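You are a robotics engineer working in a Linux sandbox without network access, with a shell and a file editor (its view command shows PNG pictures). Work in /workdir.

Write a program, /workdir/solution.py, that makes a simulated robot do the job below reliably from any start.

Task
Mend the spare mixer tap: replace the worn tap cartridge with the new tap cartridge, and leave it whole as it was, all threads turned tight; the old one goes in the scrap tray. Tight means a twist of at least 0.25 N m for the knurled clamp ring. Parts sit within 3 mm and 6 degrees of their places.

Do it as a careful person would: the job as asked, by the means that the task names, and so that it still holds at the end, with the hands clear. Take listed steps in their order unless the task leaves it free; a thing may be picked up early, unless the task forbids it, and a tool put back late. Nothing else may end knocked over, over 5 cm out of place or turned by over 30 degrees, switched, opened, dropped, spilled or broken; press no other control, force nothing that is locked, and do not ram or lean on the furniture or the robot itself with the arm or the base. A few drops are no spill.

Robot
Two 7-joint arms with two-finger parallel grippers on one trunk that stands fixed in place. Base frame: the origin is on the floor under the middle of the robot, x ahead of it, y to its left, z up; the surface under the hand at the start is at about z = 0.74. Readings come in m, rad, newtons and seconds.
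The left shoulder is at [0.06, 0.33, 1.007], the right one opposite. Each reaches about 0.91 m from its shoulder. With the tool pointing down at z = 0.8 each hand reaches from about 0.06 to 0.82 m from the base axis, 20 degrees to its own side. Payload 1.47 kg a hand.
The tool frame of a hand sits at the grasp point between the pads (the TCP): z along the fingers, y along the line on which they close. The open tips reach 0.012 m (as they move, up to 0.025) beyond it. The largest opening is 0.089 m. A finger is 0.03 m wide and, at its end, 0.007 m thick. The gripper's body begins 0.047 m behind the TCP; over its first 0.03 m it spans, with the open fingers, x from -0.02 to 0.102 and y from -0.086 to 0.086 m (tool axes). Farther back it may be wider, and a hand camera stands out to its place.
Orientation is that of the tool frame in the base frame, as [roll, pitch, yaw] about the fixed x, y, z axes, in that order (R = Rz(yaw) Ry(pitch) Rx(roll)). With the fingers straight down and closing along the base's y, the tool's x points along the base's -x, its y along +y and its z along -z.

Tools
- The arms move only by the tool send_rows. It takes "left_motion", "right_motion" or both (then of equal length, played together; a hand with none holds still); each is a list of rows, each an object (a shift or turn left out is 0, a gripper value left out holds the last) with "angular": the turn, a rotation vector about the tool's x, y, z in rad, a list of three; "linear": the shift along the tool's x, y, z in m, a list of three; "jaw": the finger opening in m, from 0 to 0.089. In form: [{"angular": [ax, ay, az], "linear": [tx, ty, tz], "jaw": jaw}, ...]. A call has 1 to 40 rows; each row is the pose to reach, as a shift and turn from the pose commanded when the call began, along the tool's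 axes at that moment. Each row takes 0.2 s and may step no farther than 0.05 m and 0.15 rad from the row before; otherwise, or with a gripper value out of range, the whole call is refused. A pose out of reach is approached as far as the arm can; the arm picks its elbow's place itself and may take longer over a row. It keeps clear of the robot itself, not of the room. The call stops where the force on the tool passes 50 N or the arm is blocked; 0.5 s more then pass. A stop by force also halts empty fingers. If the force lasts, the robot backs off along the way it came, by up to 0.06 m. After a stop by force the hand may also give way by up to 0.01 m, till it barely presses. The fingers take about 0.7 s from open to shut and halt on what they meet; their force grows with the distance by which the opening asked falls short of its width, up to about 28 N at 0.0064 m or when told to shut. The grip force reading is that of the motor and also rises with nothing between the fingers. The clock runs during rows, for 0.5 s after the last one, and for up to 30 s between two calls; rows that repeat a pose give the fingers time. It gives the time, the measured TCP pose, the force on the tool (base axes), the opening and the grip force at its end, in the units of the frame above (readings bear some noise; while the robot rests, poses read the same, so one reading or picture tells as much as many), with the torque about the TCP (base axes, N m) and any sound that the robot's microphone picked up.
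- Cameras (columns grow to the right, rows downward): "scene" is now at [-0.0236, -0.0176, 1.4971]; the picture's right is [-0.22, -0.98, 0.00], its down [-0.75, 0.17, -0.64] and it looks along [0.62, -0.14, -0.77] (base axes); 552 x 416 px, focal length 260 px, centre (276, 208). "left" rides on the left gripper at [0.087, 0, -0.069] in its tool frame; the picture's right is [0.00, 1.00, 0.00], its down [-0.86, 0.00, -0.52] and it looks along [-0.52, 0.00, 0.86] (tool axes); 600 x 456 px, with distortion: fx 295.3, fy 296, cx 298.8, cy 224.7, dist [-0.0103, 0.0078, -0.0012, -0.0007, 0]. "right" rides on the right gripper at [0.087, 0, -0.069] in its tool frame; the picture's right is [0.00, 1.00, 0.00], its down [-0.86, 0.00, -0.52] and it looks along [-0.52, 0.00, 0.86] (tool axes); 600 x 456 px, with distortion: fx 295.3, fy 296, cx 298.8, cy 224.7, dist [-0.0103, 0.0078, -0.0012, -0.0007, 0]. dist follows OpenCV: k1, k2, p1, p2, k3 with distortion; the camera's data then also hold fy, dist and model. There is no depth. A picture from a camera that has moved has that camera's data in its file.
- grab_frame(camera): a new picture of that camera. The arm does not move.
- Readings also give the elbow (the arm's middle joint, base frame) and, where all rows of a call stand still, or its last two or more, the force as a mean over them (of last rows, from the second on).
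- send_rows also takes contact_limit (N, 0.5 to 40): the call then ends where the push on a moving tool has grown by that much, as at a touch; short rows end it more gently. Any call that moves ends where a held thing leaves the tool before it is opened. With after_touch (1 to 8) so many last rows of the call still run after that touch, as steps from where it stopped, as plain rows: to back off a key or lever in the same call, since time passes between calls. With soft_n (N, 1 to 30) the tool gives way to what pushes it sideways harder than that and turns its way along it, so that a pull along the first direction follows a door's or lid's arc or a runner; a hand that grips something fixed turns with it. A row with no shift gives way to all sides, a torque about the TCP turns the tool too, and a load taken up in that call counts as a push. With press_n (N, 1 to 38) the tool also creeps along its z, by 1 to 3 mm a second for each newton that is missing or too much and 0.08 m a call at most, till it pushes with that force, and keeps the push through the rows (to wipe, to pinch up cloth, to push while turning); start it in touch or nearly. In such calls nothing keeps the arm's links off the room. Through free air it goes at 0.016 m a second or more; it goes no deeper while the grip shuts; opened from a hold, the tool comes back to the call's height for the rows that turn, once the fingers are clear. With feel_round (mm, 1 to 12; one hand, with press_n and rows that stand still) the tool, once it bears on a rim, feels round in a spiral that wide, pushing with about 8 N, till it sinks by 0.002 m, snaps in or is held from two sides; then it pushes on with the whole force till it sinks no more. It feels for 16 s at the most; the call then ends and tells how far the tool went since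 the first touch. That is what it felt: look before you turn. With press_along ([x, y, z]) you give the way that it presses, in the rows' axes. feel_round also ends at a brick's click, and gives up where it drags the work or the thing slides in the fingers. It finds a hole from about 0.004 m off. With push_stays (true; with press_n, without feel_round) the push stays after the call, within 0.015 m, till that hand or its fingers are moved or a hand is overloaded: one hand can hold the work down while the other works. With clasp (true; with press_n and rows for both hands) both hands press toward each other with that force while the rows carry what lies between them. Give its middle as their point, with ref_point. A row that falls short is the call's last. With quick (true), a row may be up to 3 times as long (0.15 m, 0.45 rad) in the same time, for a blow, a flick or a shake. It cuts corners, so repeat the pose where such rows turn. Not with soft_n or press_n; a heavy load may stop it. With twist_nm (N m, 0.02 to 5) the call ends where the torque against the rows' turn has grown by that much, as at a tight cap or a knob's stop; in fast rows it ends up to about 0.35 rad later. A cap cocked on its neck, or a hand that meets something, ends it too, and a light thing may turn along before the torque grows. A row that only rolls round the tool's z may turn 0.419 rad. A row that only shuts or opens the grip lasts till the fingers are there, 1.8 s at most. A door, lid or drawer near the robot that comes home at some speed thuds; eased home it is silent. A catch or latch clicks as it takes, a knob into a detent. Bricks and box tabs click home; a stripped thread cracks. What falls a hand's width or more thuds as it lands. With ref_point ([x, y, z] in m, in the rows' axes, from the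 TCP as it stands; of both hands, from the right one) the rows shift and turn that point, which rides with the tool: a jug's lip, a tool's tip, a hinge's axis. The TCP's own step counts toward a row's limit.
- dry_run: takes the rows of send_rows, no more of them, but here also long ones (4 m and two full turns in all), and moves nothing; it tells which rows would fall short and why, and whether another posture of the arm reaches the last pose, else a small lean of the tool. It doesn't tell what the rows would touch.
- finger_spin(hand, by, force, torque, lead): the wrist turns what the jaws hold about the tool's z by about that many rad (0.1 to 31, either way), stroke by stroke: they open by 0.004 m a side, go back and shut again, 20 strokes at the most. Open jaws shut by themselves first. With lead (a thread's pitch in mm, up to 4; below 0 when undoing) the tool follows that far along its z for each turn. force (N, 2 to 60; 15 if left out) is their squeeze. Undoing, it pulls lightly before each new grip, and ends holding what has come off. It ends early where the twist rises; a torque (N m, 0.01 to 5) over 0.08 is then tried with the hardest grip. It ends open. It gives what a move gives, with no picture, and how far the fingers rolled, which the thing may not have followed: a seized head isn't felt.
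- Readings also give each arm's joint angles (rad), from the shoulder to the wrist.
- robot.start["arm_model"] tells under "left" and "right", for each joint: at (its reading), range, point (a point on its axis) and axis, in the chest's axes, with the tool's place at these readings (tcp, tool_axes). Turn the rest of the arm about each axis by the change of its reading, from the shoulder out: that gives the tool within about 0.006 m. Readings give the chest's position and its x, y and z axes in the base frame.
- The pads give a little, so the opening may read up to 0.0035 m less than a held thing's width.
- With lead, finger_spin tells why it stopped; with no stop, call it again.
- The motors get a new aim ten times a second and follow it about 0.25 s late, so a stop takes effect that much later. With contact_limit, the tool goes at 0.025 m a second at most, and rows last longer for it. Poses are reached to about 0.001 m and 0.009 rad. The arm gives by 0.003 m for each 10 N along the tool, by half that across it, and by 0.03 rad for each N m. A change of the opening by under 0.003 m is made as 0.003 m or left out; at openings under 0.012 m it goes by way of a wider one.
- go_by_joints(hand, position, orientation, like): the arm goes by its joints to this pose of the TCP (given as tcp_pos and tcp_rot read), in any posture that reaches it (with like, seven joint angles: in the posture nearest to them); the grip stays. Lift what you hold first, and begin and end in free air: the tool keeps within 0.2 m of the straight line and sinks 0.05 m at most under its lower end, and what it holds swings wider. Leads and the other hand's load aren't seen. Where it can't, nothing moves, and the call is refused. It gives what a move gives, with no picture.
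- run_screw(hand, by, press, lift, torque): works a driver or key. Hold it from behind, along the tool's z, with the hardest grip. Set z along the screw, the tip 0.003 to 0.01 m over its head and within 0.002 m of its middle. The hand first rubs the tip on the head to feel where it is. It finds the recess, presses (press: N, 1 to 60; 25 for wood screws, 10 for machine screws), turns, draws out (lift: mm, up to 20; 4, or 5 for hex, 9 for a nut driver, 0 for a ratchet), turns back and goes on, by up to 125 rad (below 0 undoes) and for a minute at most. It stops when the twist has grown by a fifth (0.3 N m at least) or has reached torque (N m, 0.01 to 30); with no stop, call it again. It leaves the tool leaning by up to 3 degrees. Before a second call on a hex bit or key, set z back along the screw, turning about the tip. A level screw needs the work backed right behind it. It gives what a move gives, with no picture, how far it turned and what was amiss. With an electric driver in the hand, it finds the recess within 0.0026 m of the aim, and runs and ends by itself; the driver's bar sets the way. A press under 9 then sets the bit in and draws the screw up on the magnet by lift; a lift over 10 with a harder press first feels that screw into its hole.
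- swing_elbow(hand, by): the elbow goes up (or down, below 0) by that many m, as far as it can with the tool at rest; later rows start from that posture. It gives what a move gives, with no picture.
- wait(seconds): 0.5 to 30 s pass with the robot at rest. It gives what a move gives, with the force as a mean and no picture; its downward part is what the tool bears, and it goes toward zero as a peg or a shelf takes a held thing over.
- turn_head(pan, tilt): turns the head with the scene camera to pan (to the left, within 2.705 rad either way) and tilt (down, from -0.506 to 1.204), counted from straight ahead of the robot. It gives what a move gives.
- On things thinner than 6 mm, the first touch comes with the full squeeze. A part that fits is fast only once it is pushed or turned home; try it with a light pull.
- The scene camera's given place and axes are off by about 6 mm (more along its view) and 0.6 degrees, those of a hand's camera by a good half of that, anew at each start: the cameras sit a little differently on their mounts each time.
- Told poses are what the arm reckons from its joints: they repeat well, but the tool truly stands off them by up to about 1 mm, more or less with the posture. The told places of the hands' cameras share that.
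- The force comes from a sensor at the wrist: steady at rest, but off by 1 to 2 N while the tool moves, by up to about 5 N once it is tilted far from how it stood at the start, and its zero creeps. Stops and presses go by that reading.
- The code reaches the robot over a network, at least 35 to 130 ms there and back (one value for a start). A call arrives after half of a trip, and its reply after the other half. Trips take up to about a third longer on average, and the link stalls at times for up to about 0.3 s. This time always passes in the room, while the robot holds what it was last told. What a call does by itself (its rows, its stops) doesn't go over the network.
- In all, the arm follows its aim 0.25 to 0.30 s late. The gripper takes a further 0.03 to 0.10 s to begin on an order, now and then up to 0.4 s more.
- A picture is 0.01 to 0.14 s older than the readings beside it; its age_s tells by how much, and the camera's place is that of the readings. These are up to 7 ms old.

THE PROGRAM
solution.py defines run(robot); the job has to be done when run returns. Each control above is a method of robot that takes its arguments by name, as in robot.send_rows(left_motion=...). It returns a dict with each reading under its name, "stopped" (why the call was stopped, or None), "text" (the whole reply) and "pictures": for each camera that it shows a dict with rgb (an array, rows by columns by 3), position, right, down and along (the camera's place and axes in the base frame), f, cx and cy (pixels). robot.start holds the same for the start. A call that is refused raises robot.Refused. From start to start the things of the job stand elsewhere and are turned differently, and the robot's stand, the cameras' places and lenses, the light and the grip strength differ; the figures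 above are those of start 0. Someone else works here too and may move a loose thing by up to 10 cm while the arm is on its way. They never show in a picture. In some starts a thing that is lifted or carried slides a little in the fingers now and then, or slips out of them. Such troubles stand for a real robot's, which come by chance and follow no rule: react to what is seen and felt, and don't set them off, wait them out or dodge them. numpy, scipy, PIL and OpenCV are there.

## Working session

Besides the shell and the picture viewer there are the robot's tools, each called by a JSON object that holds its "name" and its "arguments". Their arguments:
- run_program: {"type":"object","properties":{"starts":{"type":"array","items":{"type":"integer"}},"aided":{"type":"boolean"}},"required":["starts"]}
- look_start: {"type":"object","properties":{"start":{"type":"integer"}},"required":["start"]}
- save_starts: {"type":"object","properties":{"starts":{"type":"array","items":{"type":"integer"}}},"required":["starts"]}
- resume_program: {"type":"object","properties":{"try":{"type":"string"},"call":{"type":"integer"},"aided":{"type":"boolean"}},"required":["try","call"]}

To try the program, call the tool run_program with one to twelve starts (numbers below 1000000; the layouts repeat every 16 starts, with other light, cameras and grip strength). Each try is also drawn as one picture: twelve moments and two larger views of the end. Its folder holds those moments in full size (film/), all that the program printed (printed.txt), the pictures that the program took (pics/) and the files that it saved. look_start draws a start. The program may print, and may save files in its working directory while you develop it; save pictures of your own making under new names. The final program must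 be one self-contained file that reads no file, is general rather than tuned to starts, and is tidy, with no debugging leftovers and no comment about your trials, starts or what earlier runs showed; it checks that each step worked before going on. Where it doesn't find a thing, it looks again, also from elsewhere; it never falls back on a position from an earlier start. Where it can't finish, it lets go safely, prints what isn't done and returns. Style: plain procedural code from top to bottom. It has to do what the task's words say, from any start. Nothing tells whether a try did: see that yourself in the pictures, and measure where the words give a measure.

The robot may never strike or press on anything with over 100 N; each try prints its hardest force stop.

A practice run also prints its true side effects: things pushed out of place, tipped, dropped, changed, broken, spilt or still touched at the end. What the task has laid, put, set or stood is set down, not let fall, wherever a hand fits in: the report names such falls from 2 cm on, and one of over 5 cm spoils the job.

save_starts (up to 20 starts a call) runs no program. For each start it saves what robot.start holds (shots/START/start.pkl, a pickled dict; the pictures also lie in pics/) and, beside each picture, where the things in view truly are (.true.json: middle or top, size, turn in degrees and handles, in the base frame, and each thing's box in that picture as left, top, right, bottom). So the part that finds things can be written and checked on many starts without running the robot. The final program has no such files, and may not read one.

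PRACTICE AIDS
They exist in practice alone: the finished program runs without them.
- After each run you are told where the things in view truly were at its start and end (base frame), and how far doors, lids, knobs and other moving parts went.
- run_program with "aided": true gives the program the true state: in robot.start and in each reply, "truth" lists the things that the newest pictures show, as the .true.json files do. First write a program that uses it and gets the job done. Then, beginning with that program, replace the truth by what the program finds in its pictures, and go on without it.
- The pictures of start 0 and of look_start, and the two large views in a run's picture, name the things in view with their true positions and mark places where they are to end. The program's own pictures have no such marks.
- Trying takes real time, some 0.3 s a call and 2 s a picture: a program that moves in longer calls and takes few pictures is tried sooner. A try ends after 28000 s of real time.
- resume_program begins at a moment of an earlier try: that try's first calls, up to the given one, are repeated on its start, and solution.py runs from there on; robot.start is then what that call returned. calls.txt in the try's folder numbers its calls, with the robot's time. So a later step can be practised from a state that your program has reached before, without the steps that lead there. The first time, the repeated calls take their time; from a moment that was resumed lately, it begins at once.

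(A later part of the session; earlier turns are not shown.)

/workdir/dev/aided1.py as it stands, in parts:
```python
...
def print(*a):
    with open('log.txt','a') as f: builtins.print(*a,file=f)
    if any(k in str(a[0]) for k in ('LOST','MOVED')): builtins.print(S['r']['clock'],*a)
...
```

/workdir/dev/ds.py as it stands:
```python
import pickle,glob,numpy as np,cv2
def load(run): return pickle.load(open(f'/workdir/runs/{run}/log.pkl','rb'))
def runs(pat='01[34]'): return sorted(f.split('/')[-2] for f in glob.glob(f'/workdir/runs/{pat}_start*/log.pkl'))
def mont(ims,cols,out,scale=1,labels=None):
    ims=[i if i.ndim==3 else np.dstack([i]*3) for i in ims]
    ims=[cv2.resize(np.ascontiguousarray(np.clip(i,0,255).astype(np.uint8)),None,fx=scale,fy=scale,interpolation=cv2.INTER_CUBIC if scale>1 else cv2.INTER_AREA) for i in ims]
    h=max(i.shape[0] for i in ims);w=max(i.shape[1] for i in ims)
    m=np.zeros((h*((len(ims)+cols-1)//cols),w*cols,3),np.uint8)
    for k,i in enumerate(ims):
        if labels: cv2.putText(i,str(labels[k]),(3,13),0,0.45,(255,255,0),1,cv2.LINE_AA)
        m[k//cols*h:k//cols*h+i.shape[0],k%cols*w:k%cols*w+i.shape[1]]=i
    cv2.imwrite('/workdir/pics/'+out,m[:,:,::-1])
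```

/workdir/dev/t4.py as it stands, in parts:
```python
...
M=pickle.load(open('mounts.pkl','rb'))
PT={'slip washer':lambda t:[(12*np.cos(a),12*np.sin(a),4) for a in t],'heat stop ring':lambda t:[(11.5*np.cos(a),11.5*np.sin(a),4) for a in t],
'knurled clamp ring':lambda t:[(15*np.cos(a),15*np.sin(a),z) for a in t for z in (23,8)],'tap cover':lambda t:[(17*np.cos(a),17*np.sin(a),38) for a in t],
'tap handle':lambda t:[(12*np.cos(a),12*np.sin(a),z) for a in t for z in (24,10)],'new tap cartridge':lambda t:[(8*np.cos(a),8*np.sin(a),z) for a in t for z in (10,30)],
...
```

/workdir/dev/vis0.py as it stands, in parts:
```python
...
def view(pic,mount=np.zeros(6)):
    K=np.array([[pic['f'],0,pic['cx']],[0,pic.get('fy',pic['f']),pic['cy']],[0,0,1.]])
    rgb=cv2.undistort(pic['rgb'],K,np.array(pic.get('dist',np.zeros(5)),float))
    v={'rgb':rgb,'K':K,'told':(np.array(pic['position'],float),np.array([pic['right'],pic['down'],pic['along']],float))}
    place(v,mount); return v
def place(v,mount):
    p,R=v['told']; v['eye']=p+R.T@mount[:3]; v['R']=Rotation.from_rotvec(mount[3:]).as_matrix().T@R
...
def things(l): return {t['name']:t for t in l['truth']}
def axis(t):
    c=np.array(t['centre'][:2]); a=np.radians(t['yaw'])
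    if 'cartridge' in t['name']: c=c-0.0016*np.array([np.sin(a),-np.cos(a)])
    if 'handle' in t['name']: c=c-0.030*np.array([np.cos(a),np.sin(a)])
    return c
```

View /workdir/pics/a.png

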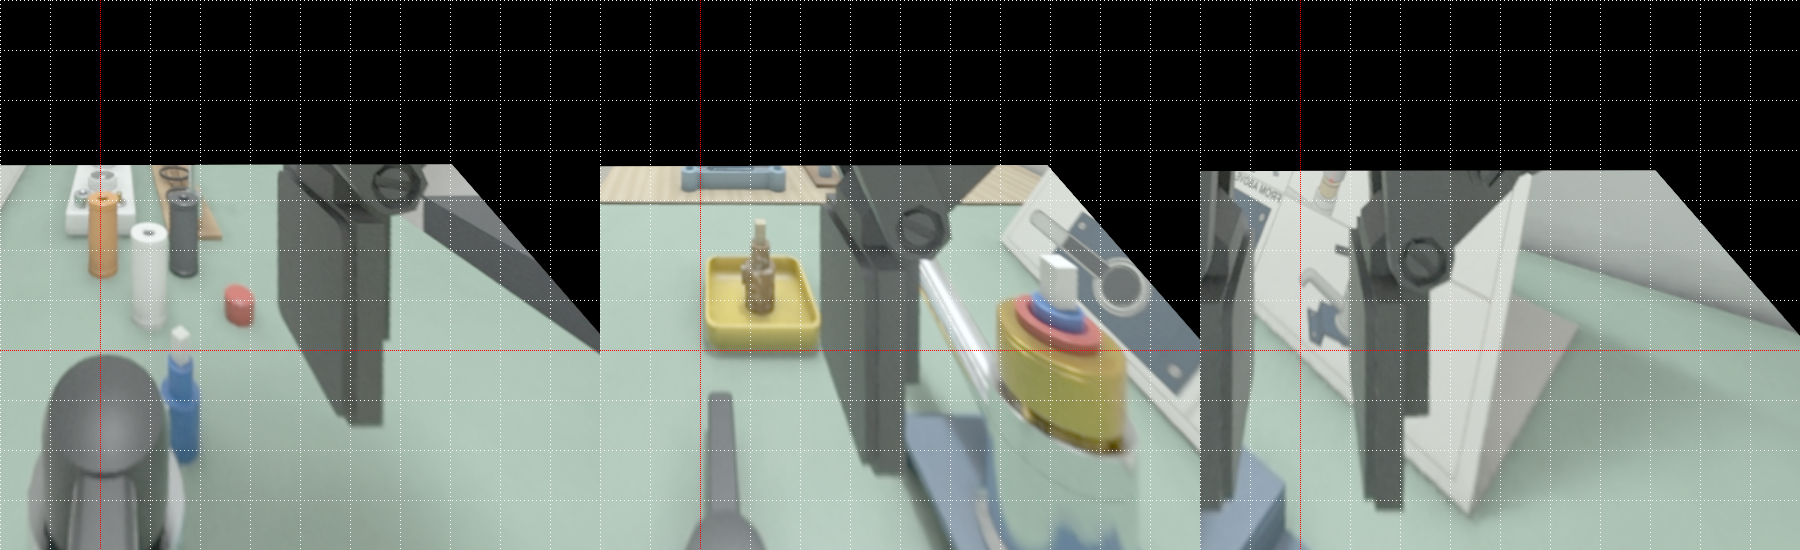

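```bash
cd /workdir/dev
cat > p1_vision.py <<'E'
"""Replace the cartridge of the spare mixer tap.

The hand cameras find each thing by fitting the outline of a simple solid model to the picture.
One hand takes the parts off and parks them on the table, swaps the cartridge and puts the parts
back in reverse order. Every step is checked by sight or touch and repeated where it failed.

Lengths are in metres and angles in radians, except where a table says millimetres.
The pose of a thing is [x, y, z, yaw, roll] of the middle of its foot; roll is 0 when it stands.
"""
from types import SimpleNamespace

import cv2
import numpy as np
from scipy.optimize import least_squares
from scipy.spatial.transform import Rotation

TABLE = 0.74
QUARTER = np.pi / 2


# ---------------------------------------------------------------- models

def drum(radius, low, high, bore=0, taper=0, x=0, y=0):
    """An upright cylinder or tube, given in millimetres."""
    return "drum", np.array([x, y, radius, bore, low, high, taper]) / 1000


def box(x0, x1, y0, y1, z0, z1):
    """A block, given in millimetres."""
    return "box", np.array([x0, y0, z0, x1, y1, z1]) / 1000


CARTRIDGE = [drum(12.6, 0, 36), drum(8.1, 36, 56.5), box(-4.7, 4.7, -4.7, 4.7, 56.5, 73.5),
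             box(12, 16.3, -2.5, 2.5, 14, 25)]
PLATE = [box(-60.2, 60.2, -40.5, 40.5, 0, 22.7), box(-85, -60, -40.5, 40.5, 0, 1.5),
         box(60, 85, -40.5, 40.5, 0, 1.5)]
RIVETS = [drum(4.5, 1.5, 3.8, x=x, y=y) for x in (-73.6, 73.6) for y in (-26.3, 26.3)]
SHAPES = {
    "handle": [drum(20, 0, 24.5, taper=1.8), box(18, 78, -7.2, 7.2, 16, 24)],
    "cover": [drum(24.2, 0, 36, bore=21.5), drum(24.2, 36, 38.5, bore=9.8)],
    "stop ring": [drum(14, 0, 4.5, bore=9)],
    "clamp ring": [drum(20.7, 0, 21.3, bore=17), drum(20.7, 21.3, 23.5, bore=9)],
    "washer": [drum(14.6, 0, 4.3, bore=9)],
    "worn cartridge": CARTRIDGE,
    "new cartridge": CARTRIDGE,
    "tray": [box(-45, 45, -45, 45, 0, 22)],
    "tap": PLATE + RIVETS + [drum(28.3, 22.7, 28), drum(23.1, 28, 95)],
}

# Ranges of log(red / green), log(blue / green) and log(brightness), counted from the table's.
COLOURS = {
    "table": [(-0.10, 0.07), (-0.12, 0.08), (-1.3, 1.0)],
    "silver": [(0.08, 0.30), (0.04, 0.26), (-0.6, 2.0)],
    "black": [(0.06, 0.28), (0.04, 0.26), (-3.0, -0.15)],
    "red": [(0.42, 2.0), (-0.12, 0.26), (-3.0, 2.0)],
    "yellow": [(0.08, 0.60), (-3.0, -0.2), (-3.0, 2.0)],
    "glare": [(0.05, 0.30), (-0.3, 0.2), (0.4, 2.0)],
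    "brown": [(0.21, 0.55), (-0.45, 0.03), (-3.0, 0.2)],
    "blue": [(-1.0, -0.06), (0.38, 2.0), (-3.0, 2.0)],
    "slate": [(-0.14, 0.10), (0.20, 0.44), (-1.5, 0.3)],
}
PAINT = {"handle": ["black"], "cover": ["silver"], "stop ring": ["red"], "clamp ring": ["yellow", "glare"],
         "washer": ["silver"], "worn cartridge": ["brown"], "new cartridge": ["blue"], "tray": ["yellow"],
         "tap": ["slate"]}


def axes_of(pose):
    return Rotation.from_euler("ZX", pose[3:5]).as_matrix()


def inside(shape, points, margin=-0.0003):
    """Which of the points, given in the thing's own frame, lie within it."""
    hit = np.zeros(points.shape[:-1], bool)
    for kind, a in shape:
        if kind == "box":
            hit |= ((points > a[:3] - margin) & (points < a[3:] + margin)).all(-1)
        else:
            r, z = np.hypot(points[..., 0] - a[0], points[..., 1] - a[1]), points[..., 2]
            wall = (r < a[2] - a[6] * (z - a[4]) / (a[5] - a[4]) + margin) & ((r > a[3] - margin) | (a[3] == 0))
            hit |= wall & (z > a[4] - margin) & (z < a[5] + margin)
    return hit


def edges_of(shape, eye, step):
    """Points along the edges and the flanks that could show from the eye, and their tangents."""
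    points, tangents = [], []

    def line(a, b):
        n = int(np.linalg.norm(b - a) / step) + 1
        points.append(a + (np.arange(n)[:, None] + 0.5) / n * (b - a))
        tangents.append(np.tile((b - a) / np.linalg.norm(b - a), (n, 1)))

    for kind, a in shape:
        if kind == "box":
            for k, i, j in ((0, 1, 2), (1, 2, 0), (2, 0, 1)):
                for di, dj in ((0, 0), (0, 3), (3, 0), (3, 3)):
                    ends = np.array([a[:3], a[3:]])
                    ends[:, i], ends[:, j] = a[i + di], a[j + dj]
                    line(*ends)
            continue
        for r, z in ((a[2], a[4]), (a[2] - a[6], a[5]), (a[3], a[4]), (a[3], a[5])):
            t = np.linspace(0, 2 * np.pi, int(2 * np.pi * r / step), endpoint=False)
            points.append(np.c_[a[0] + r * np.cos(t), a[1] + r * np.sin(t), 0 * t + z])
            tangents.append(np.c_[-np.sin(t), np.cos(t), 0 * t])
        to_eye = eye[:2] - a[:2]
        for side in (-1, 1):
            t = np.arctan2(to_eye[1], to_eye[0]) + side * np.arccos(a[2] / max(a[2], np.linalg.norm(to_eye)))
            out = np.array([np.cos(t), np.sin(t)])
            line(np.r_[a[:2] + a[2] * out, a[4]], np.r_[a[:2] + (a[2] - a[6]) * out, a[5]])
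    return np.vstack(points), np.vstack(tangents)


def in_sight(shape, points, eye):
    """Which of the points the thing itself does not hide from the eye."""
    rays = (eye - points) / np.linalg.norm(eye - points, axis=1, keepdims=True)
    steps = np.r_[0.0008:0.01:0.001, 0.01:0.07:0.002, 0.07:0.16:0.006]
    return ~inside(shape, points[:, None] + steps[:, None] * rays[:, None]).any(1)


def filling(shape, step=0.003):
    """A grid of points that fills the thing."""
    rim = edges_of(shape, np.ones(3), step)[0]
    grid = np.mgrid[tuple(slice(a + 0.001, b, step) for a, b in zip(rim.min(0), rim.max(0)))].reshape(3, -1).T
    return grid[inside(shape, grid)]


def tip_reach(opening):
    """How far the finger tips reach beyond the TCP; they swing on an arc."""
    return np.sqrt(0.055 ** 2 - (opening / 2 - 0.0089) ** 2) - 0.030


def finger_blocks(opening):
    y, z = opening * 500, tip_reach(opening) * 1000
    steps = ((8, 16, 0), (12, 41, 16), (23, 50, 41), (42, 65, 50))
    return [box(-16, 16, *sorted((side * y, side * (y + thick))), z - far, z - near)
            for side in (-1, 1) for thick, far, near in steps]


# ---------------------------------------------------------------- pictures

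def set_mount(view, mount):
    """Correct the camera's told place by a shift and a turn in its own axes."""
    position, axes = view.told
    view.eye = position + axes.T @ mount[:3]
    view.axes = Rotation.from_rotvec(mount[3:]).as_matrix().T @ axes


def project(view, points):
    q = (points - view.eye) @ (view.lens @ view.axes).T
    return q[..., :2] / np.maximum(q[..., 2:], 1e-3)


def unproject(view, pixels, z):
    rays = np.c_[pixels, np.ones(len(pixels))] @ np.linalg.inv(view.lens @ view.axes).T
    return view.eye + rays * (z - view.eye[2]) / np.minimum(rays[:, 2:], -1e-3)


def sample(image, pixels):
    """The image's values at an array of rows of pixels; zero outside the picture."""
    return cv2.remap(image, pixels.astype(np.float32), None, cv2.INTER_LINEAR)


def make_view(picture, mount, tcp, tool_axes, opening):
    """A hand camera's picture, prepared for fitting: its colours, its edges, what the fingers hide."""
    lens = np.array([[picture["f"], 0, picture["cx"]], [0, picture["fy"], picture["cy"]], [0, 0, 1.0]])
    told = np.array(picture["position"]), np.array([picture[k] for k in ("right", "down", "along")])
    view = SimpleNamespace(lens=lens, told=told)
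    set_mount(view, mount)
    rgb = cv2.undistort(picture["rgb"], lens, np.array(picture["dist"], float))
    log = np.log(cv2.GaussianBlur(rgb.astype(np.float32), (0, 0), 0.9) + 12)

    view.clear = np.zeros(log.shape[:2], np.float32)
    view.clear[6:-6, 6:-6] = 1
    for block in finger_blocks(opening):
        corners = project(view, edges_of([block], np.ones(3), 0.002)[0] @ tool_axes.T + tcp)
        cv2.fillConvexPoly(view.clear, cv2.convexHull(corners.astype(np.int32)), 0)
    view.clear = cv2.erode(view.clear, np.ones((5, 5)))

    tint = np.dstack([log[..., 0] - log[..., 1], log[..., 2] - log[..., 1], log.mean(2)])
    green = (tint[..., 0] + tint[..., 1] < -0.17) & (np.abs(tint[..., 0] - tint[..., 1]) < 0.25)
    if green.any():
        tint = tint - np.median(tint[green], axis=0)
    view.colour = {name: view.clear * ((tint > np.array(span)[:, 0]) & (tint < np.array(span)[:, 1])).all(2)
                   for name, span in COLOURS.items()}

    mix = log - 0.6 * log.mean(2, keepdims=True)
    gx, gy = (cv2.Sobel(mix, -1, *order) * view.clear[..., None] / 8 for order in ((1, 0), (0, 1)))
    view.slope = gx, gy
    grain = np.dstack([(gx * gx - gy * gy).sum(2), 2 * (gx * gy).sum(2)])
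    view.grain = cv2.GaussianBlur(grain / ((gx * gx + gy * gy).sum(2, keepdims=True) + 0.025 ** 2), (0, 0), 1.0)
    return view


def paint_mask(view, name):
    return np.max([view.colour[colour] for colour in PAINT[name]], axis=0)


def outline(view, shape, pose):
    """The visible edge points of a thing: in its own frame, in the picture, and their normals there."""
    axes = axes_of(pose)
    eye = axes.T @ (view.eye - pose[:3])
    points, tangents = edges_of(shape, eye, np.clip(np.linalg.norm(eye) / 90, 0.0015, 0.005))
    seen = in_sight(shape, points, eye)
    points, tangents = points[seen], tangents[seen]
    pixels = project(view, points @ axes.T + pose[:3])
    along = project(view, (points + 0.001 * tangents) @ axes.T + pose[:3]) - pixels
    along /= np.linalg.norm(along, axis=1, keepdims=True) + 1e-9
    return points, pixels, along[:, ::-1] * [-1, 1]


def nearest_edges(view, shape, pose, reach):
    """For each visible model point, the picture's edge within about reach pixels and how clear it is."""
    points, pixels, normals = outline(view, shape, pose)
    offsets = np.arange(-2 * reach - 1, 2 * reach + 1.01, 0.25)
    spots = pixels[:, None] + offsets[:, None] * normals[:, None]
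    gx, gy = (sample(slope, spots) for slope in view.slope)
    nx, ny = normals[:, None, :1], normals[:, None, 1:]
    across = cv2.GaussianBlur(np.linalg.norm(gx * nx + gy * ny, axis=2), (7, 1), 1.5)
    net = np.maximum(across - np.linalg.norm(gx * ny - gy * nx, axis=2), 0)
    peak = (across >= np.roll(across, 1, 1)) & (across > np.roll(across, -1, 1))
    strength = peak * net / (net + 0.02)
    merit = strength * np.exp(-0.5 * (offsets / reach) ** 2)
    best = np.arange(len(points)), merit.argmax(1)
    return SimpleNamespace(points=points, normals=normals, edges=spots[best], weight=strength[best],
                           merit=merit[best], clear=sample(view.clear, pixels[None])[0])


def edge_score(views, shape, pose):
    """From 0 to 1: how well the pictures' edges bear out the pose."""
    found = [nearest_edges(view, shape, pose, 1) for view in views]
    clear = np.concatenate([f.clear for f in found])
    return np.concatenate([f.merit for f in found]).sum() / max(clear.sum(), 0.7 * len(clear))


def refine(views, shape, pose, free, reaches=(3, 2, 1.5, 1), mount=None):
    """Fit the free entries of the pose to the edges; a given mount is fitted too, in place."""
    pose, n = np.array(pose, float), len(free)
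    spread = np.repeat([0.0015, 0.003], 3)

    def misfit(values):
        trial = pose.copy()
        trial[free] = values[:n]
        axes = axes_of(trial)
        errors = [(values[:n] - pose[free]) * 10]
        if mount is not None:
            errors.append(values[n:] / spread)
        for view, f in zip(views, found):
            if mount is not None:
                set_mount(view, values[n:])
            errors.append(((project(view, f.points @ axes.T + trial[:3]) - f.edges) * f.normals).sum(1) * f.weight)
        return np.concatenate(errors)

    for reach in reaches:
        found = [nearest_edges(view, shape, pose, reach) for view in views]
        start = np.r_[pose[free], [] if mount is None else mount]
        values = least_squares(misfit, start, loss="cauchy", f_scale=0.3 * reach, x_scale="jac").x
        misfit(values)
        pose[free] = values[:n]
        if mount is not None:
            mount[:] = values[n:]
    return pose


def search(view, name, rests, centre, radius):
    """The likeliest poses of a thing within the radius, best first. rests: its possible (z, yaw, roll)."""
    shape, mask = SHAPES[name], paint_mask(view, name)
    body = filling(shape[-1:] if name == "cover" else shape[:1])
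    body = body[::len(body) // 60 + 1]
    middle, tile = body.mean(0), 40
    span = np.ptp(body, axis=0).max()
    shifts = np.mgrid[-tile // 2:tile // 2:2, -tile // 2:tile // 2:2].reshape(2, -1).T
    found = []
    for pixel in np.mgrid[tile // 2:mask.shape[1]:tile, tile // 2:mask.shape[0]:tile].reshape(2, -1).T:
        ground = unproject(view, pixel[None], rests[0][0] + middle[2])[0]
        scale = np.linalg.norm(ground - view.eye) / view.lens[0, 0]
        size = int(span / scale / 2) + tile // 2
        around = mask[max(pixel[1] - size, 0):pixel[1] + size, max(pixel[0] - size, 0):pixel[0] + size]
        if np.linalg.norm(ground[:2] - centre) > radius + tile * scale or around.sum() * scale ** 2 < 1e-4:
            continue
        for z, yaw, roll in rests:
            axes = axes_of([0, 0, 0, yaw, roll])
            places = unproject(view, pixel + shifts, z + (axes @ middle)[2]) - axes @ middle
            pose = np.r_[places[len(shifts) // 2 + tile // 4], yaw, roll]
            fill = sample(mask, project(view, body @ axes.T + pose[:3]) + shifts[:, None]).mean(1)
            hopeful = np.flatnonzero((fill > 0.2) & (np.linalg.norm(places[:, :2] - centre, axis=1) < radius))
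            if len(hopeful):
                _, pixels, n = outline(view, shape, pose)
                facing = np.c_[n[:, 0] ** 2 - n[:, 1] ** 2, 2 * n[:, 0] * n[:, 1]]
                score = (sample(view.grain, pixels + shifts[hopeful, None]) * facing).sum(2).mean(1)
                score *= np.minimum(0.4 + fill[hopeful], 1)
                found.append((score.max(), np.r_[places[hopeful[score.argmax()]], yaw, roll]))
    found.sort(key=lambda item: -item[0])
    rated = []
    for _, pose in found[:8]:
        pose = refine([view], shape, pose, [0, 1, 3])
        fill = sample(mask, project(view, body @ axes_of(pose).T + pose[:3])[None]).mean()
        rated.append((edge_score([view], shape, pose) * min(0.4 + fill, 1), pose))
    return sorted(rated, key=lambda item: -item[0])
E
cat > ds2.py <<'E'
from ds import *
from vis0 import things,axis
import p1_vision as V
from p1_vision import *
NAME={'tap handle':'handle','tap cover':'cover','heat stop ring':'stop ring','knurled clamp ring':'clamp ring','slip washer':'washer','worn tap cartridge':'worn cartridge','new tap cartridge':'new cartridge','scrap tray':'tray'}
def tcp(l):
    h=l['hand']; r=l['r']; return np.array(r[h+'_tcp_pos']),Rotation.from_euler('xyz',r[h+'_tcp_rot']).as_matrix()
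def mk(l,mount):
    v=make_view(l['pic'],mount,*tcp(l),l['r'][l['hand']+'_gripper_width']); v.rgb=cv2.undistort(l['pic']['rgb'],v.lens,np.array(l['pic']['dist'],float)); return v
def tpose(t): return np.array([*axis(t),t['foot_top_z'][0],np.radians(t['yaw']-(90 if 'cart' in t['name'] else 0)),0])
def draw(v,shape,pose,half=50,scale=3):
    m=nearest_edges(v,shape,pose,1); uv=outline(v,shape,pose)[1]; c=np.round((uv.max(0)+uv.min(0))/2).astype(int)
    rgb=v.rgb.copy(); rgb[...,2]=np.where(v.clear<0.5,np.minimum(rgb[...,2].astype(int)+40,255),rgb[...,2])
    im=cv2.warpAffine(rgb,np.array([[-scale,0,(c[0]+half)*scale],[0,-scale,(c[1]+half)*scale]],float),(int(2*half*scale),int(2*half*scale)),flags=cv2.INTER_CUBIC)
    im=(255*(im/255.)**0.7).astype(np.uint8)
    for p,s in zip(uv,m.merit): cv2.circle(im,tuple(np.round((c+half-p)*scale).astype(int).tolist()),1,(0,255,255) if s>0.25 else (255,0,255),-1)
    return im
E
cat > t6.py <<'E'
from ds2 import *
import time
M=pickle.load(open('mounts.pkl','rb'))
ims=[];lab=[]
res={n:{'t':[],'f':[],'miss':0,'time':[]} for n in NAME.values()}
for run in runs()[::2]:
    if '17' in run: continue
    L=load(run); h=L[3]['hand']
    for l in [l for l in L if l['tag'] in('survey','far new tap cartridge','far knurled clamp ring','over worn tap cartridge') and l['hand']==h]:
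        v=mk(l,M[run]); th=things(l)
        for tn,n in NAME.items():
            yaws={'handle':np.arange(24)*np.pi/12,'tray':np.arange(9)*np.pi/18,'new cartridge':np.arange(4)*np.pi/8,'worn cartridge':np.arange(4)*np.pi/8}.get(n,[0])
            t0=time.time(); F=search(v,n,[(TABLE+0.004*(n=='worn cartridge'),y,0) for y in yaws],np.array([0.5,0]),0.36); res[n]['time'].append(time.time()-t0)
            t=th.get(tn); tp=tpose(t) if t and t['foot_top_z'][0]<0.746 else None
            if tp is not None:
                uv=outline(v,SHAPES[n],tp)[1]; vis=sample(v.clear,uv[None]).mean()
            hit=[s for s,p in F if tp is not None and np.linalg.norm(p[:2]-tp[:2])<0.006]; fal=[(s,p) for s,p in F if tp is None or np.linalg.norm(p[:2]-tp[:2])>0.03]
            if tp is not None and vis>0.9 and np.linalg.norm(tp[:2]-[0.5,0])<0.35:
                res[n]['t'].append(hit[0] if hit else 0)
                if not hit or hit[0]<0.35: ims.append(draw(v,SHAPES[n],tp,40,2.5)); lab.append('T %s %.2f'%(n,hit[0] if hit else 0))
            if fal:
                res[n]['f'].append(fal[0][0])
                if fal[0][0]>0.4: ims.append(draw(v,SHAPES[n],fal[0][1],40,2.5)); lab.append('F %s %.2f'%(n,fal[0][0]))
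for n,r in res.items(): print(n,'true',np.round(np.sort(r['t'])[:6],2),np.round(np.median(r['t']),2),len(r['t']),'false',np.round(np.sort(r['f'])[::-1][:6],2),'time',round(np.mean(r['time']),1))
mont(ims[:45],9,'a.png',1,lab)
E
time python3 t6.py
```

```text
handle true [0.47 0.48 0.52 0.53 0.54 0.55] 0.57 15 false [0.46 0.46 0.46 0.45 0.45 0.43] time 1.1
cover true [0.42 0.48 0.48 0.49 0.51 0.53] 0.54 13 false [0.49 0.45 0.44 0.34 0.34 0.33] time 0.3
stop ring true [0.46 0.57 0.62 0.67 0.68 0.68] 0.72 18 false [0.47 0.45 0.45 0.45 0.44 0.43] time 0.1
clamp ring true [0.55 0.6  0.6  0.64 0.71 0.72] 0.73 15 false [0.48 0.45 0.42 0.41 0.39 0.37] time 0.2
washer true [0.61 0.62 0.63 0.66 0.68 0.68] 0.68 10 false [0.4  0.39 0.38 0.36 0.35 0.35] time 0.2
worn cartridge true [0.   0.5  0.57 0.59 0.59] 0.57 5 false [0.39 0.36 0.36 0.35 0.32 0.32] time 0.3
new cartridge true [0.46 0.49 0.52 0.52 0.53 0.53] 0.57 20 false [0.13 0.12 0.09 0.08] time 0.2
tray true [0.38 0.41 0.41 0.42 0.43 0.43] 0.45 16 false [0.59 0.3  0.28 0.27 0.24 0.23] time 0.5
real	1m36.099s
user	1m35.915s
sys	0m0.380s
```

View /workdir/pics/a.png

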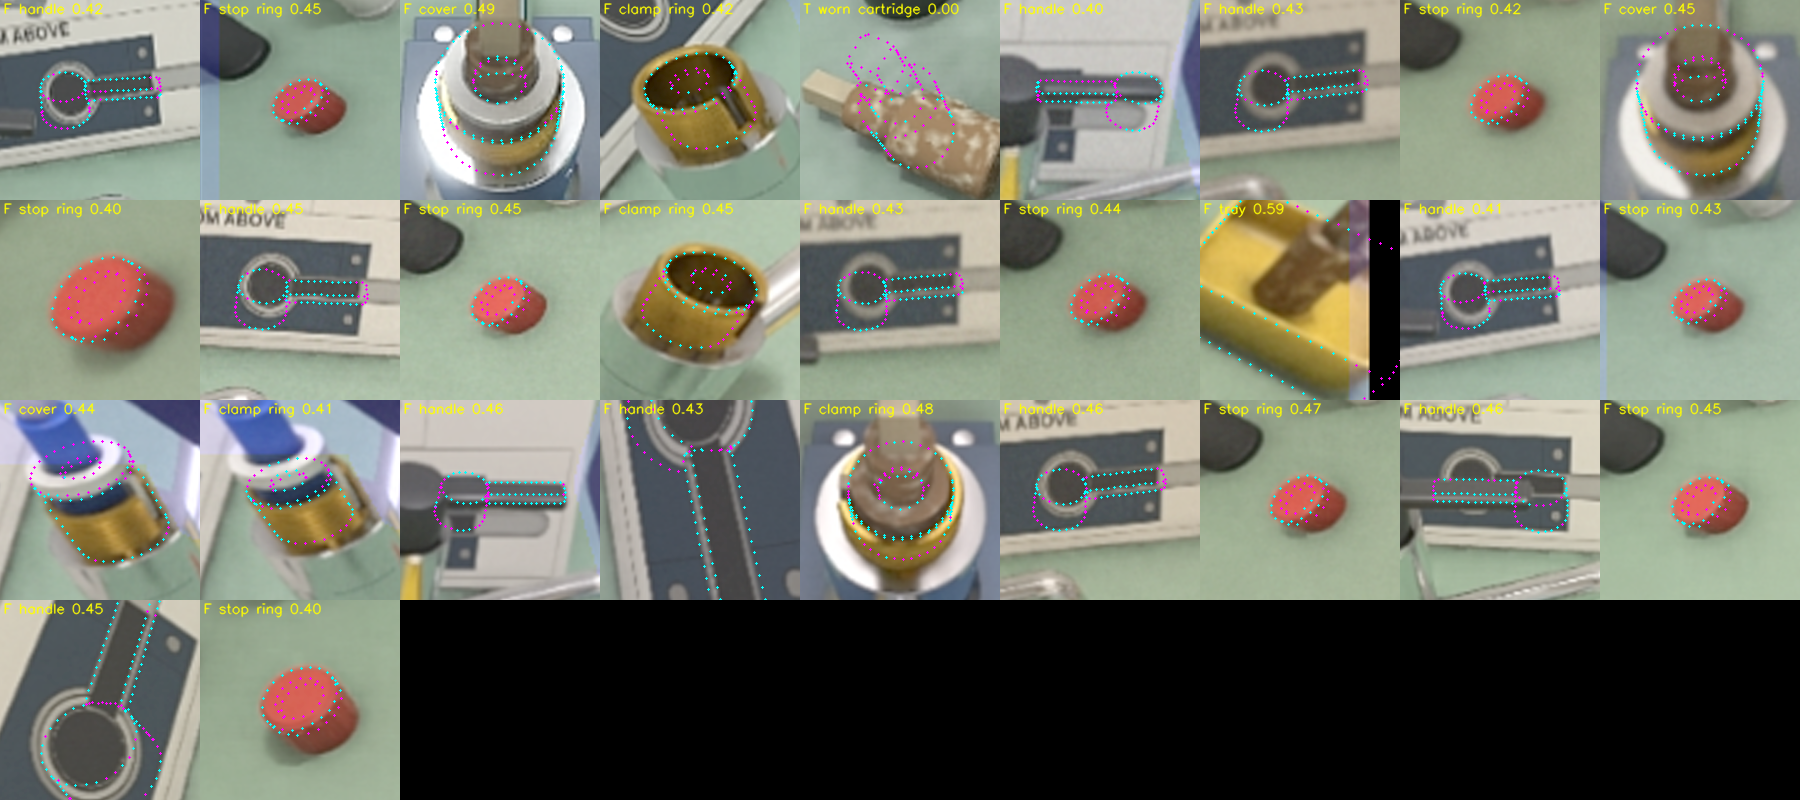

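```bash
cd /workdir/dev; python3 - <<'E'
s=open('p1_vision.py').read()
i=s.index('def search(')
s=s[:i]+'''def painted_points(name):
    """Points of a thing that show its colour from any side; a chrome wall only mirrors the table."""
    points = filling(SHAPES[name][-1:] if name == "cover" else SHAPES[name][:1])
    return points[::len(points) // 60 + 1]


def likeness(view, name, pose, ground=None):
    """From 0 to 1: how well edges, colour and the colour of the ground around bear out the pose."""
    shape, axes = SHAPES[name], axes_of(pose)
    fill = sample(paint_mask(view, name), project(view, painted_points(name) @ axes.T + pose[:3])[None]).mean()
    score = edge_score([view], shape, pose) * min(0.2 + 1.3 * fill, 1)
    if ground:
        step = 0.003 if name in ("tap", "tray") else 0.0015
        pixels = project(view, filling(shape, step) @ axes.T + pose[:3]).round().astype(int)
        blank = np.ones(view.clear.shape, np.uint8)
        blank[np.clip(pixels[:, 1], 0, len(blank) - 1), np.clip(pixels[:, 0], 0, blank.shape[1] - 1)] = 0
        gap = cv2.distanceTransform(blank, cv2.DIST_L2, 3) * np.linalg.norm(pose[:3] - view.eye) / view.lens[0, 0]
        band = (gap > 0.0035) & (gap < 0.009) & (view.clear > 0)
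        open_ground = np.maximum(view.colour[ground], view.colour["table"])[band].sum() / max(band.sum(), 1)
        score *= min(1.25 * open_ground, 1)
    return score


def search(view, name, rests, centre, radius, ground="table"):
    """The likeliest poses of a thing within the radius, best first. rests: its possible (z, yaw, roll)."""
    shape, mask, body = SHAPES[name], paint_mask(view, name), painted_points(name)
    middle, span, tile = body.mean(0), np.ptp(body, axis=0).max(), 40
    shifts = np.mgrid[-tile // 2:tile // 2:2, -tile // 2:tile // 2:2].reshape(2, -1).T
    found = []
    for pixel in np.mgrid[tile // 2:mask.shape[1]:tile, tile // 2:mask.shape[0]:tile].reshape(2, -1).T:
        spot = unproject(view, pixel[None], rests[0][0])[0]
        scale = np.linalg.norm(spot - view.eye) / view.lens[0, 0]
        size = int(span / scale / 2) + tile // 2
        around = mask[max(pixel[1] - size, 0):pixel[1] + size, max(pixel[0] - size, 0):pixel[0] + size]
        if np.linalg.norm(spot[:2] - centre) > radius + 0.06 + tile * scale or around.sum() * scale ** 2 < 1e-4:
            continue
        for z, yaw, roll in rests:
            axes = axes_of([0, 0, 0, yaw, roll])
            places = unproject(view, pixel + shifts, z + (axes @ middle)[2]) - axes @ middle
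            pose = np.r_[places[len(shifts) // 2 + tile // 4], yaw, roll]
            fill = sample(mask, project(view, body @ axes.T + pose[:3]) + shifts[:, None]).mean(1)
            hopeful = np.flatnonzero((fill > 0.2) & (np.linalg.norm(places[:, :2] - centre, axis=1) < radius))
            if len(hopeful):
                _, pixels, n = outline(view, shape, pose)
                facing = np.c_[n[:, 0] ** 2 - n[:, 1] ** 2, 2 * n[:, 0] * n[:, 1]]
                score = (sample(view.grain, pixels + shifts[hopeful, None]) * facing).sum(2).mean(1)
                score *= np.minimum(0.4 + fill[hopeful], 1)
                found.append((score.max(), np.r_[places[hopeful[score.argmax()]], yaw, roll]))
    kept = []
    for _, pose in sorted(found, key=lambda item: -item[0]):
        if len(kept) < 12 and sum(np.linalg.norm(pose[:2] - other[:2]) < 0.05 for other in kept) < 4:
            kept.append(pose)
    kept = [refine([view], shape, pose, [0, 1, 3]) for pose in kept]
    return sorted(((likeness(view, name, pose, ground), pose) for pose in kept), key=lambda item: -item[0])
'''
open('p1_vision.py','w').write(s)
E
sed -i "s/fal\[0\]\[0\]>0.4/fal[0][0]>0.3/; s/runs()\[::2\]/runs()[1::2]/" t6.py; python3 t6.py &
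cat > t7.py <<'E'
from ds2 import *
M=pickle.load(open('mounts.pkl','rb'))
SEAT={'handle':0.874,'cover':0.835,'stop ring':0.863,'clamp ring':0.839,'washer':0.855,'worn cartridge':0.819,'new cartridge':0.819}
ORD=list(SEAT)
P={n:[] for n in SEAT};A={n:[] for n in SEAT};H={n:[] for n in SEAT};T=[]
ims=[];lab=[]
def ontap(v,n,c):
    poses=[np.array([c[0],c[1],SEAT[n]+dz,-np.pi/2-(np.pi/2 if 'cart' in n else 0),0]) for dz in np.arange(-0.002,0.016,0.002)]
    p=max(poses,key=lambda p:likeness(v,n,p)); p=refine([v],SHAPES[n],p,[2],(1.5,1)); return likeness(v,n,p),p
for run in runs('014'):
    if '17' in run: continue
    L=load(run); h=L[3]['hand']; c=axis(things(L[3])['tap cover'])
    for l in L[:2]:
        v=mk(l,np.zeros(6)); F=search(v,'tap',[(TABLE,y,0) for y in np.arange(18)*np.pi/18],np.array([0.6,0]),0.4)
        T.append((round(F[0][0],2),np.round((F[0][1][:2]-c)*1000).tolist(),round(np.degrees(F[0][1][3]))) if F else None)
    c=refine([mk(l,M[run]) for l in L[3:7]],SHAPES['tap'],[*c,TABLE,-np.pi/2,0],[0,1,3])[:2]
    for l in L:
        k,_,tn=l['tag'].partition(' ')
        if k in('over','after'):
            n=NAME[tn]; v=mk(l,M[run]); s,p=ontap(v,n,c); P[n].append((s,p[2]-SEAT[n]))
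            if s<0.35: ims.append(draw(v,SHAPES[n],p,60,1.66)); lab.append('P %s %.2f'%(n,s))
            i=min(ORD.index(n),5)-1
            if i>=0:
                s,p=ontap(v,ORD[i],c); A[ORD[i]].append(s)
                if s>0.28: ims.append(draw(v,SHAPES[ORD[i]],p,60,1.66)); lab.append('A %s %.2f'%(ORD[i],s))
        if k=='held' and tn in things(l):
            n=NAME[tn]; v=mk(l,M[run]); tp=tpose(things(l)[tn]); p,R=tcp(l)
            if l['r'][h+'_gripper_width']<0.005: continue
            poses=[tp+[0,0,dz,0,0] for dz in np.arange(-0.008,0.0081,0.002)+0.001]
            q=max(poses,key=lambda p:likeness(v,n,p)); q=refine([v],SHAPES[n],q,[2],(2,1)); q2=refine([v],SHAPES[n],q,[0,1,2],(1.5,1,1))
            H[n].append(np.r_[(q[2]-tp[2])*1000,R.T@(q2[:3]-tp[:3])*1000,likeness(v,n,q2)])
print(T)
for n in SEAT:
    p=np.array(P[n]); print(n,'present',np.round(np.sort(p[:,0])[:4],2),'dz',np.round([p[:,1].mean()*1000,p[:,1].std()*1000],2),'absent',np.round(np.sort(A[n])[::-1][:4],2))
    a=np.array(H[n]); print('     held zonly,x,y,z,score mean',np.round(a.mean(0),2),'sd',np.round(a.std(0),2),'min',round(a[:,-1].min(),2))
mont(ims[:45],9,'b.png',1,lab)
E
python3 t7.py > t7.out; wait; cat t7.out
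```

```text
handle true [0.34 0.47 0.48 0.53 0.54 0.56] 0.58 16 false [0.24 0.24 0.23 0.2  0.2  0.19] time 1.5
cover true [0.4  0.41 0.42 0.42 0.44 0.46] 0.56 19 false [0.23 0.22 0.22 0.22 0.21 0.21] time 0.4
stop ring true [0.49 0.65 0.66 0.67 0.69 0.7 ] 0.72 18 false [0.31 0.31 0.3  0.3  0.29 0.28] time 0.1
clamp ring true [0.55 0.58 0.59 0.62 0.63 0.65] 0.71 18 false [0.33 0.3  0.29 0.27 0.26 0.22] time 0.4
washer true [0.58 0.63 0.66 0.67 0.68 0.69] 0.67 7 false [0.18 0.17 0.17 0.17 0.16 0.16] time 0.3
worn cartridge true [0.   0.05 0.11 0.12 0.16 0.16] 0.12 7 false [0.19 0.18 0.18 0.17 0.17 0.17] time 0.4
new cartridge true [0.33 0.37 0.44 0.51 0.53 0.54] 0.59 19 false [0.11 0.1  0.08 0.07 0.07 0.06] time 0.2
tray true [0.   0.   0.   0.35 0.38 0.4 ] 0.41 14 false [0.17 0.17 0.16 0.15 0.15 0.14] time 0.6
[(np.float64(0.51), [-0.0, 0.0], 90), (np.float64(0.51), [2.0, 1.0], 90), (np.float64(0.58), [-2.0, -4.0], 90), (np.float64(0.54), [4.0, 2.0], 89), (np.float64(0.58), [4.0, -5.0], 90), (np.float64(0.52), [0.0, 4.0], 90), (np.float64(0.63), [-4.0, -2.0], 90), (np.float64(0.53), [1.0, -2.0], 90), (np.float64(0.57), [-0.0, -0.0], 90), (np.float64(0.5), [1.0, -1.0], 90), (np.float64(0.42), [6.0, -0.0], 90), (np.float64(0.38), [3.0, -1.0], 90), (np.float64(0.6), [1.0, -1.0], 90), (np.float64(0.54), [2.0, 4.0], 91), (np.float64(0.48), [-3.0, -4.0], 90), (np.float64(0.47), [4.0, 4.0], 90), (np.float64(0.58), [-1.0, -1.0], 90), (np.float64(0.49), [1.0, -5.0], 90), (np.float64(0.48), [7.0, 5.0], 90), (np.float64(0.54), [1.0, -2.0], 90), (np.float64(0.53), [3.0, -1.0], 90), (np.float64(0.54), [5.0, 1.0], 90)]
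handle present [0.31 0.41 0.46 0.46] dz [-0.55  0.51] absent [0.04 0.04 0.03 0.03]
     held zonly,x,y,z,score mean [ 1.11 -0.11  0.22 -0.94  0.54] sd [2.39 1.2  0.68 2.85 0.09] min 0.2
cover present [0.48 0.49 0.49 0.5 ] dz [-1.27  0.42] absent [0.13 0.13 0.12 0.12]
     held zonly,x,y,z,score mean [-0.97  0.83  0.37  0.23  0.49] sd [1.32 0.92 0.74 0.85 0.06] min 0.32
stop ring present [0.32 0.34 0.36 0.37] dz [-1.11  1.16] absent [0.06 0.06 0.06 0.06]
     held zonly,x,y,z,score mean [-0.13  0.13  0.46  0.06  0.61] sd [1.01 0.98 0.81 0.61 0.05] min 0.48
clamp ring present [0.51 0.53 0.54 0.54] dz [-1.15  0.56] absent [0.17 0.17 0.16 0.16]
     held zonly,x,y,z,score mean [-0.18 -0.15  0.33  0.38  0.57] sd [1.01 0.96 0.75 0.52 0.04] min 0.48
washer present [0.24 0.26 0.31 0.31] dz [-1.83  3.37] absent [0.2  0.18 0.17 0.16]
     held zonly,x,y,z,score mean [-0.53  1.38  0.49 -0.83  0.45] sd [0.94 1.18 0.89 0.91 0.04] min 0.33
worn cartridge present [0.26 0.33 0.34 0.37] dz [-1.61  1.63] absent []
     held zonly,x,y,z,score mean [-1.63  1.09  0.44  0.18  0.42] sd [2.05 0.9  0.73 1.78 0.04] min 0.34
new cartridge present [0.33 0.33 0.34 0.35] dz [-1.81  0.65] absent []
     held zonly,x,y,z,score mean [-1.7   0.3   0.15  1.47  0.47] sd [2.12 0.93 0.95 2.2  0.06] min 0.35
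```

View /workdir/pics/b.png

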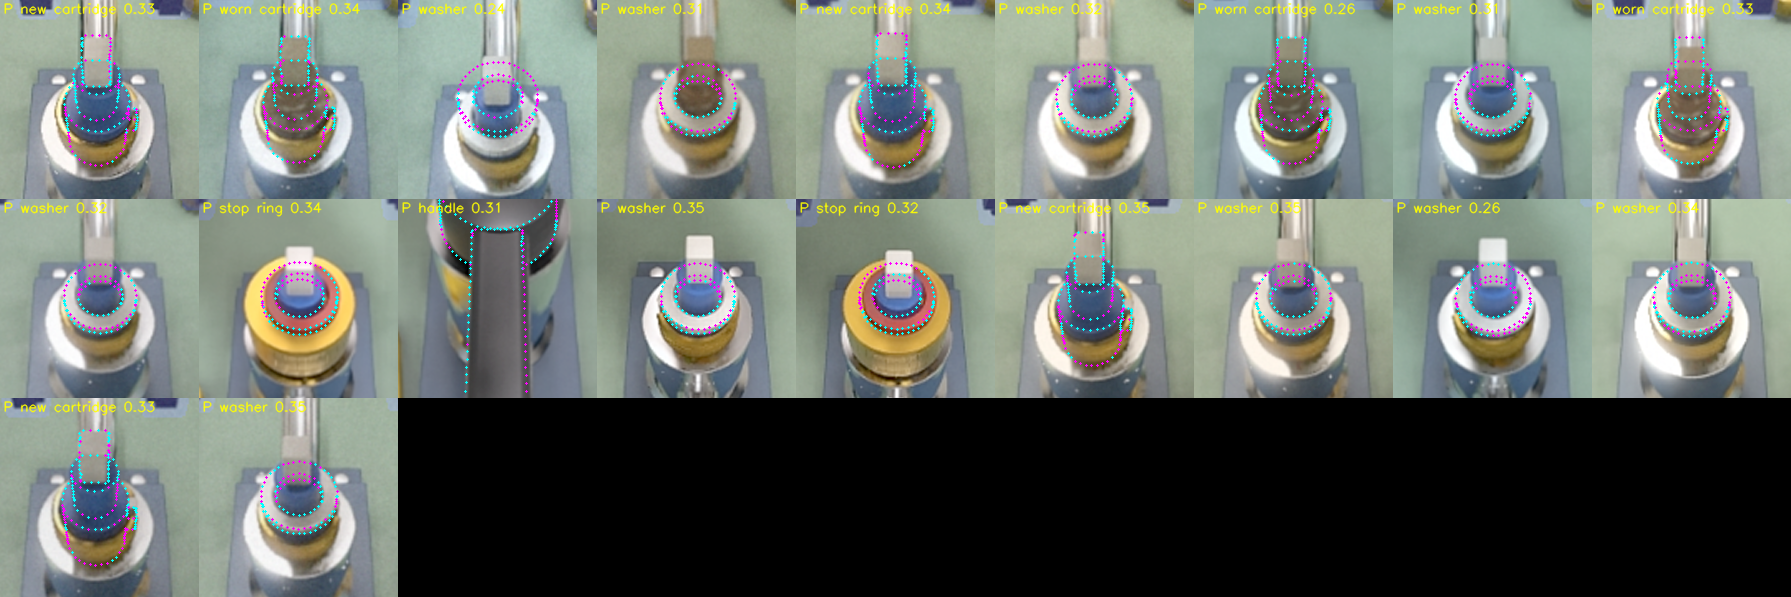

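View /workdir/pics/a.png

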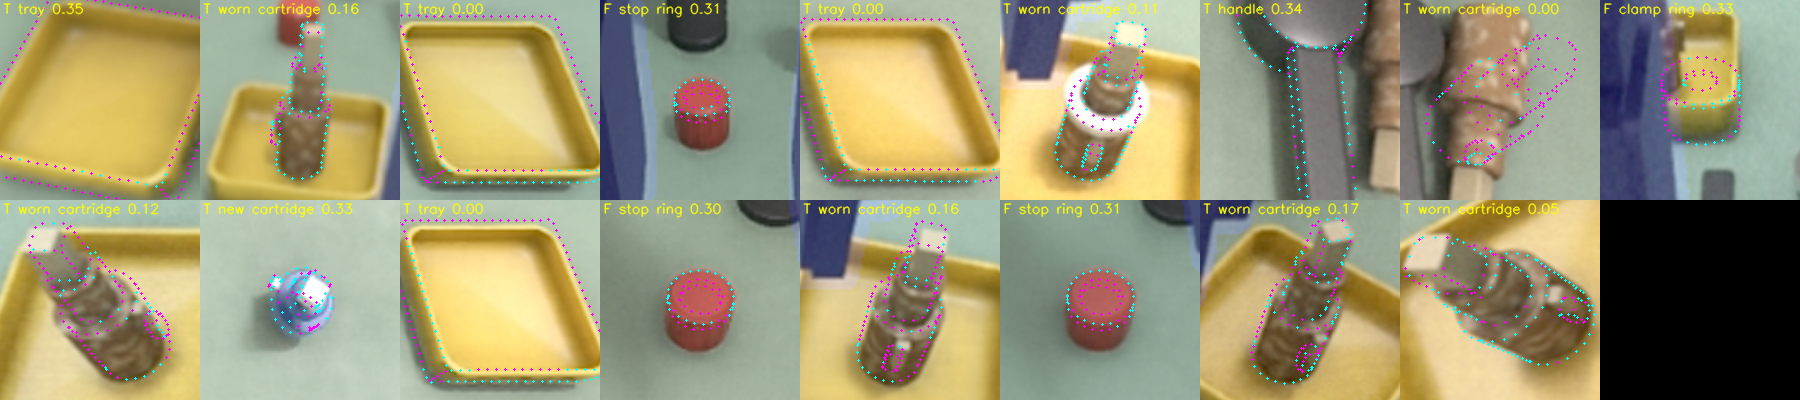

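```bash
cd /workdir/dev; cat > t8.py <<'E'
from ds2 import *
M=pickle.load(open('mounts.pkl','rb'))
ims=[]
for run in ('014_start8','014_start15'):
    L=load(run); th={}
    for l in L[:6]: th.update(things(l))
    if run.endswith('15'):
        for n,t in th.items(): print(n,t.get('centre'),t['size'],t['yaw'],t.get('tilt'),t.get('foot_top_z'))
    c=axis(th['tap cover']); v=mk(L[3],M[run])
    Z,Y=np.meshgrid(np.arange(0.92,0.74,-0.0004),np.arange(0.04,-0.16,-0.0004),indexing='ij')
    o=sample(v.rgb,project(v,np.dstack([0*Y+c[0],Y+c[1],Z]))); o[::50,::4]=255;o[::4,::50]=255; ims.append(o)
    v=mk(L[5],M[run]); t=th['scrap tray']
    X,Y=np.meshgrid(np.arange(0.07,-0.07,-0.0003),np.arange(0.07,-0.07,-0.0003),indexing='ij'); A=axes_of(tpose(t))
    o=sample(v.rgb,project(v,np.dstack([X,Y,0*X+0.022])@A.T+tpose(t)[:3])); o[::33,::4]=255;o[::4,::33]=255; ims.append(o)
mont(ims,4,'a.png',0.95)
E
python3 t8.py
```

```text
new tap cartridge [0.605, 0.104, 0.777] [0.026, 0.029, 0.074] 54.0 0 [0.74, 0.814]
tap handle [0.65, -0.06, 0.887] [0.1, 0.04, 0.026] -90.0 2 [0.873, 0.902]
tap cover [0.65, -0.03, 0.854] [0.048, 0.048, 0.038] -90.0 0 [0.835, 0.874]
tap scrap None [0.084, 0.084] -90.0 None None
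swivel spout [0.522, 0.36, 0.815] [0.023, 0.068, 0.13] -90.0 0 [0.75, 0.88]
valve knob [0.53, 0.215, 0.751] [0.027, 0.027, 0.023] -90.0 0 [0.74, 0.763]
carbon cartridge [0.57, 0.285, 0.78] [0.033, 0.033, 0.08] -90.0 0 [0.74, 0.82]
scrap tray [0.545, -0.205, 0.751] [0.09, 0.09, 0.022] -90.0 0 [0.74, 0.762]
sediment cartridge [0.615, 0.215, 0.78] [0.033, 0.033, 0.08] -90.0 0 [0.74, 0.82]
mineral cartridge [0.66, 0.285, 0.78] [0.033, 0.033, 0.08] -90.0 0 [0.74, 0.82]
housing seal [0.545, 0.425, 0.758] [0.053, 0.053, 0.005] -90.0 0 [0.756, 0.761]
tap leaflet [0.885, -0.084, 0.873] [0.42, 0.193, 0.265] -78.0 0 [0.74, 1.005]
long post [0.685, -0.478, 0.801] [0.021, 0.021, 0.107] -90.0 0 [0.748, 0.855]
```

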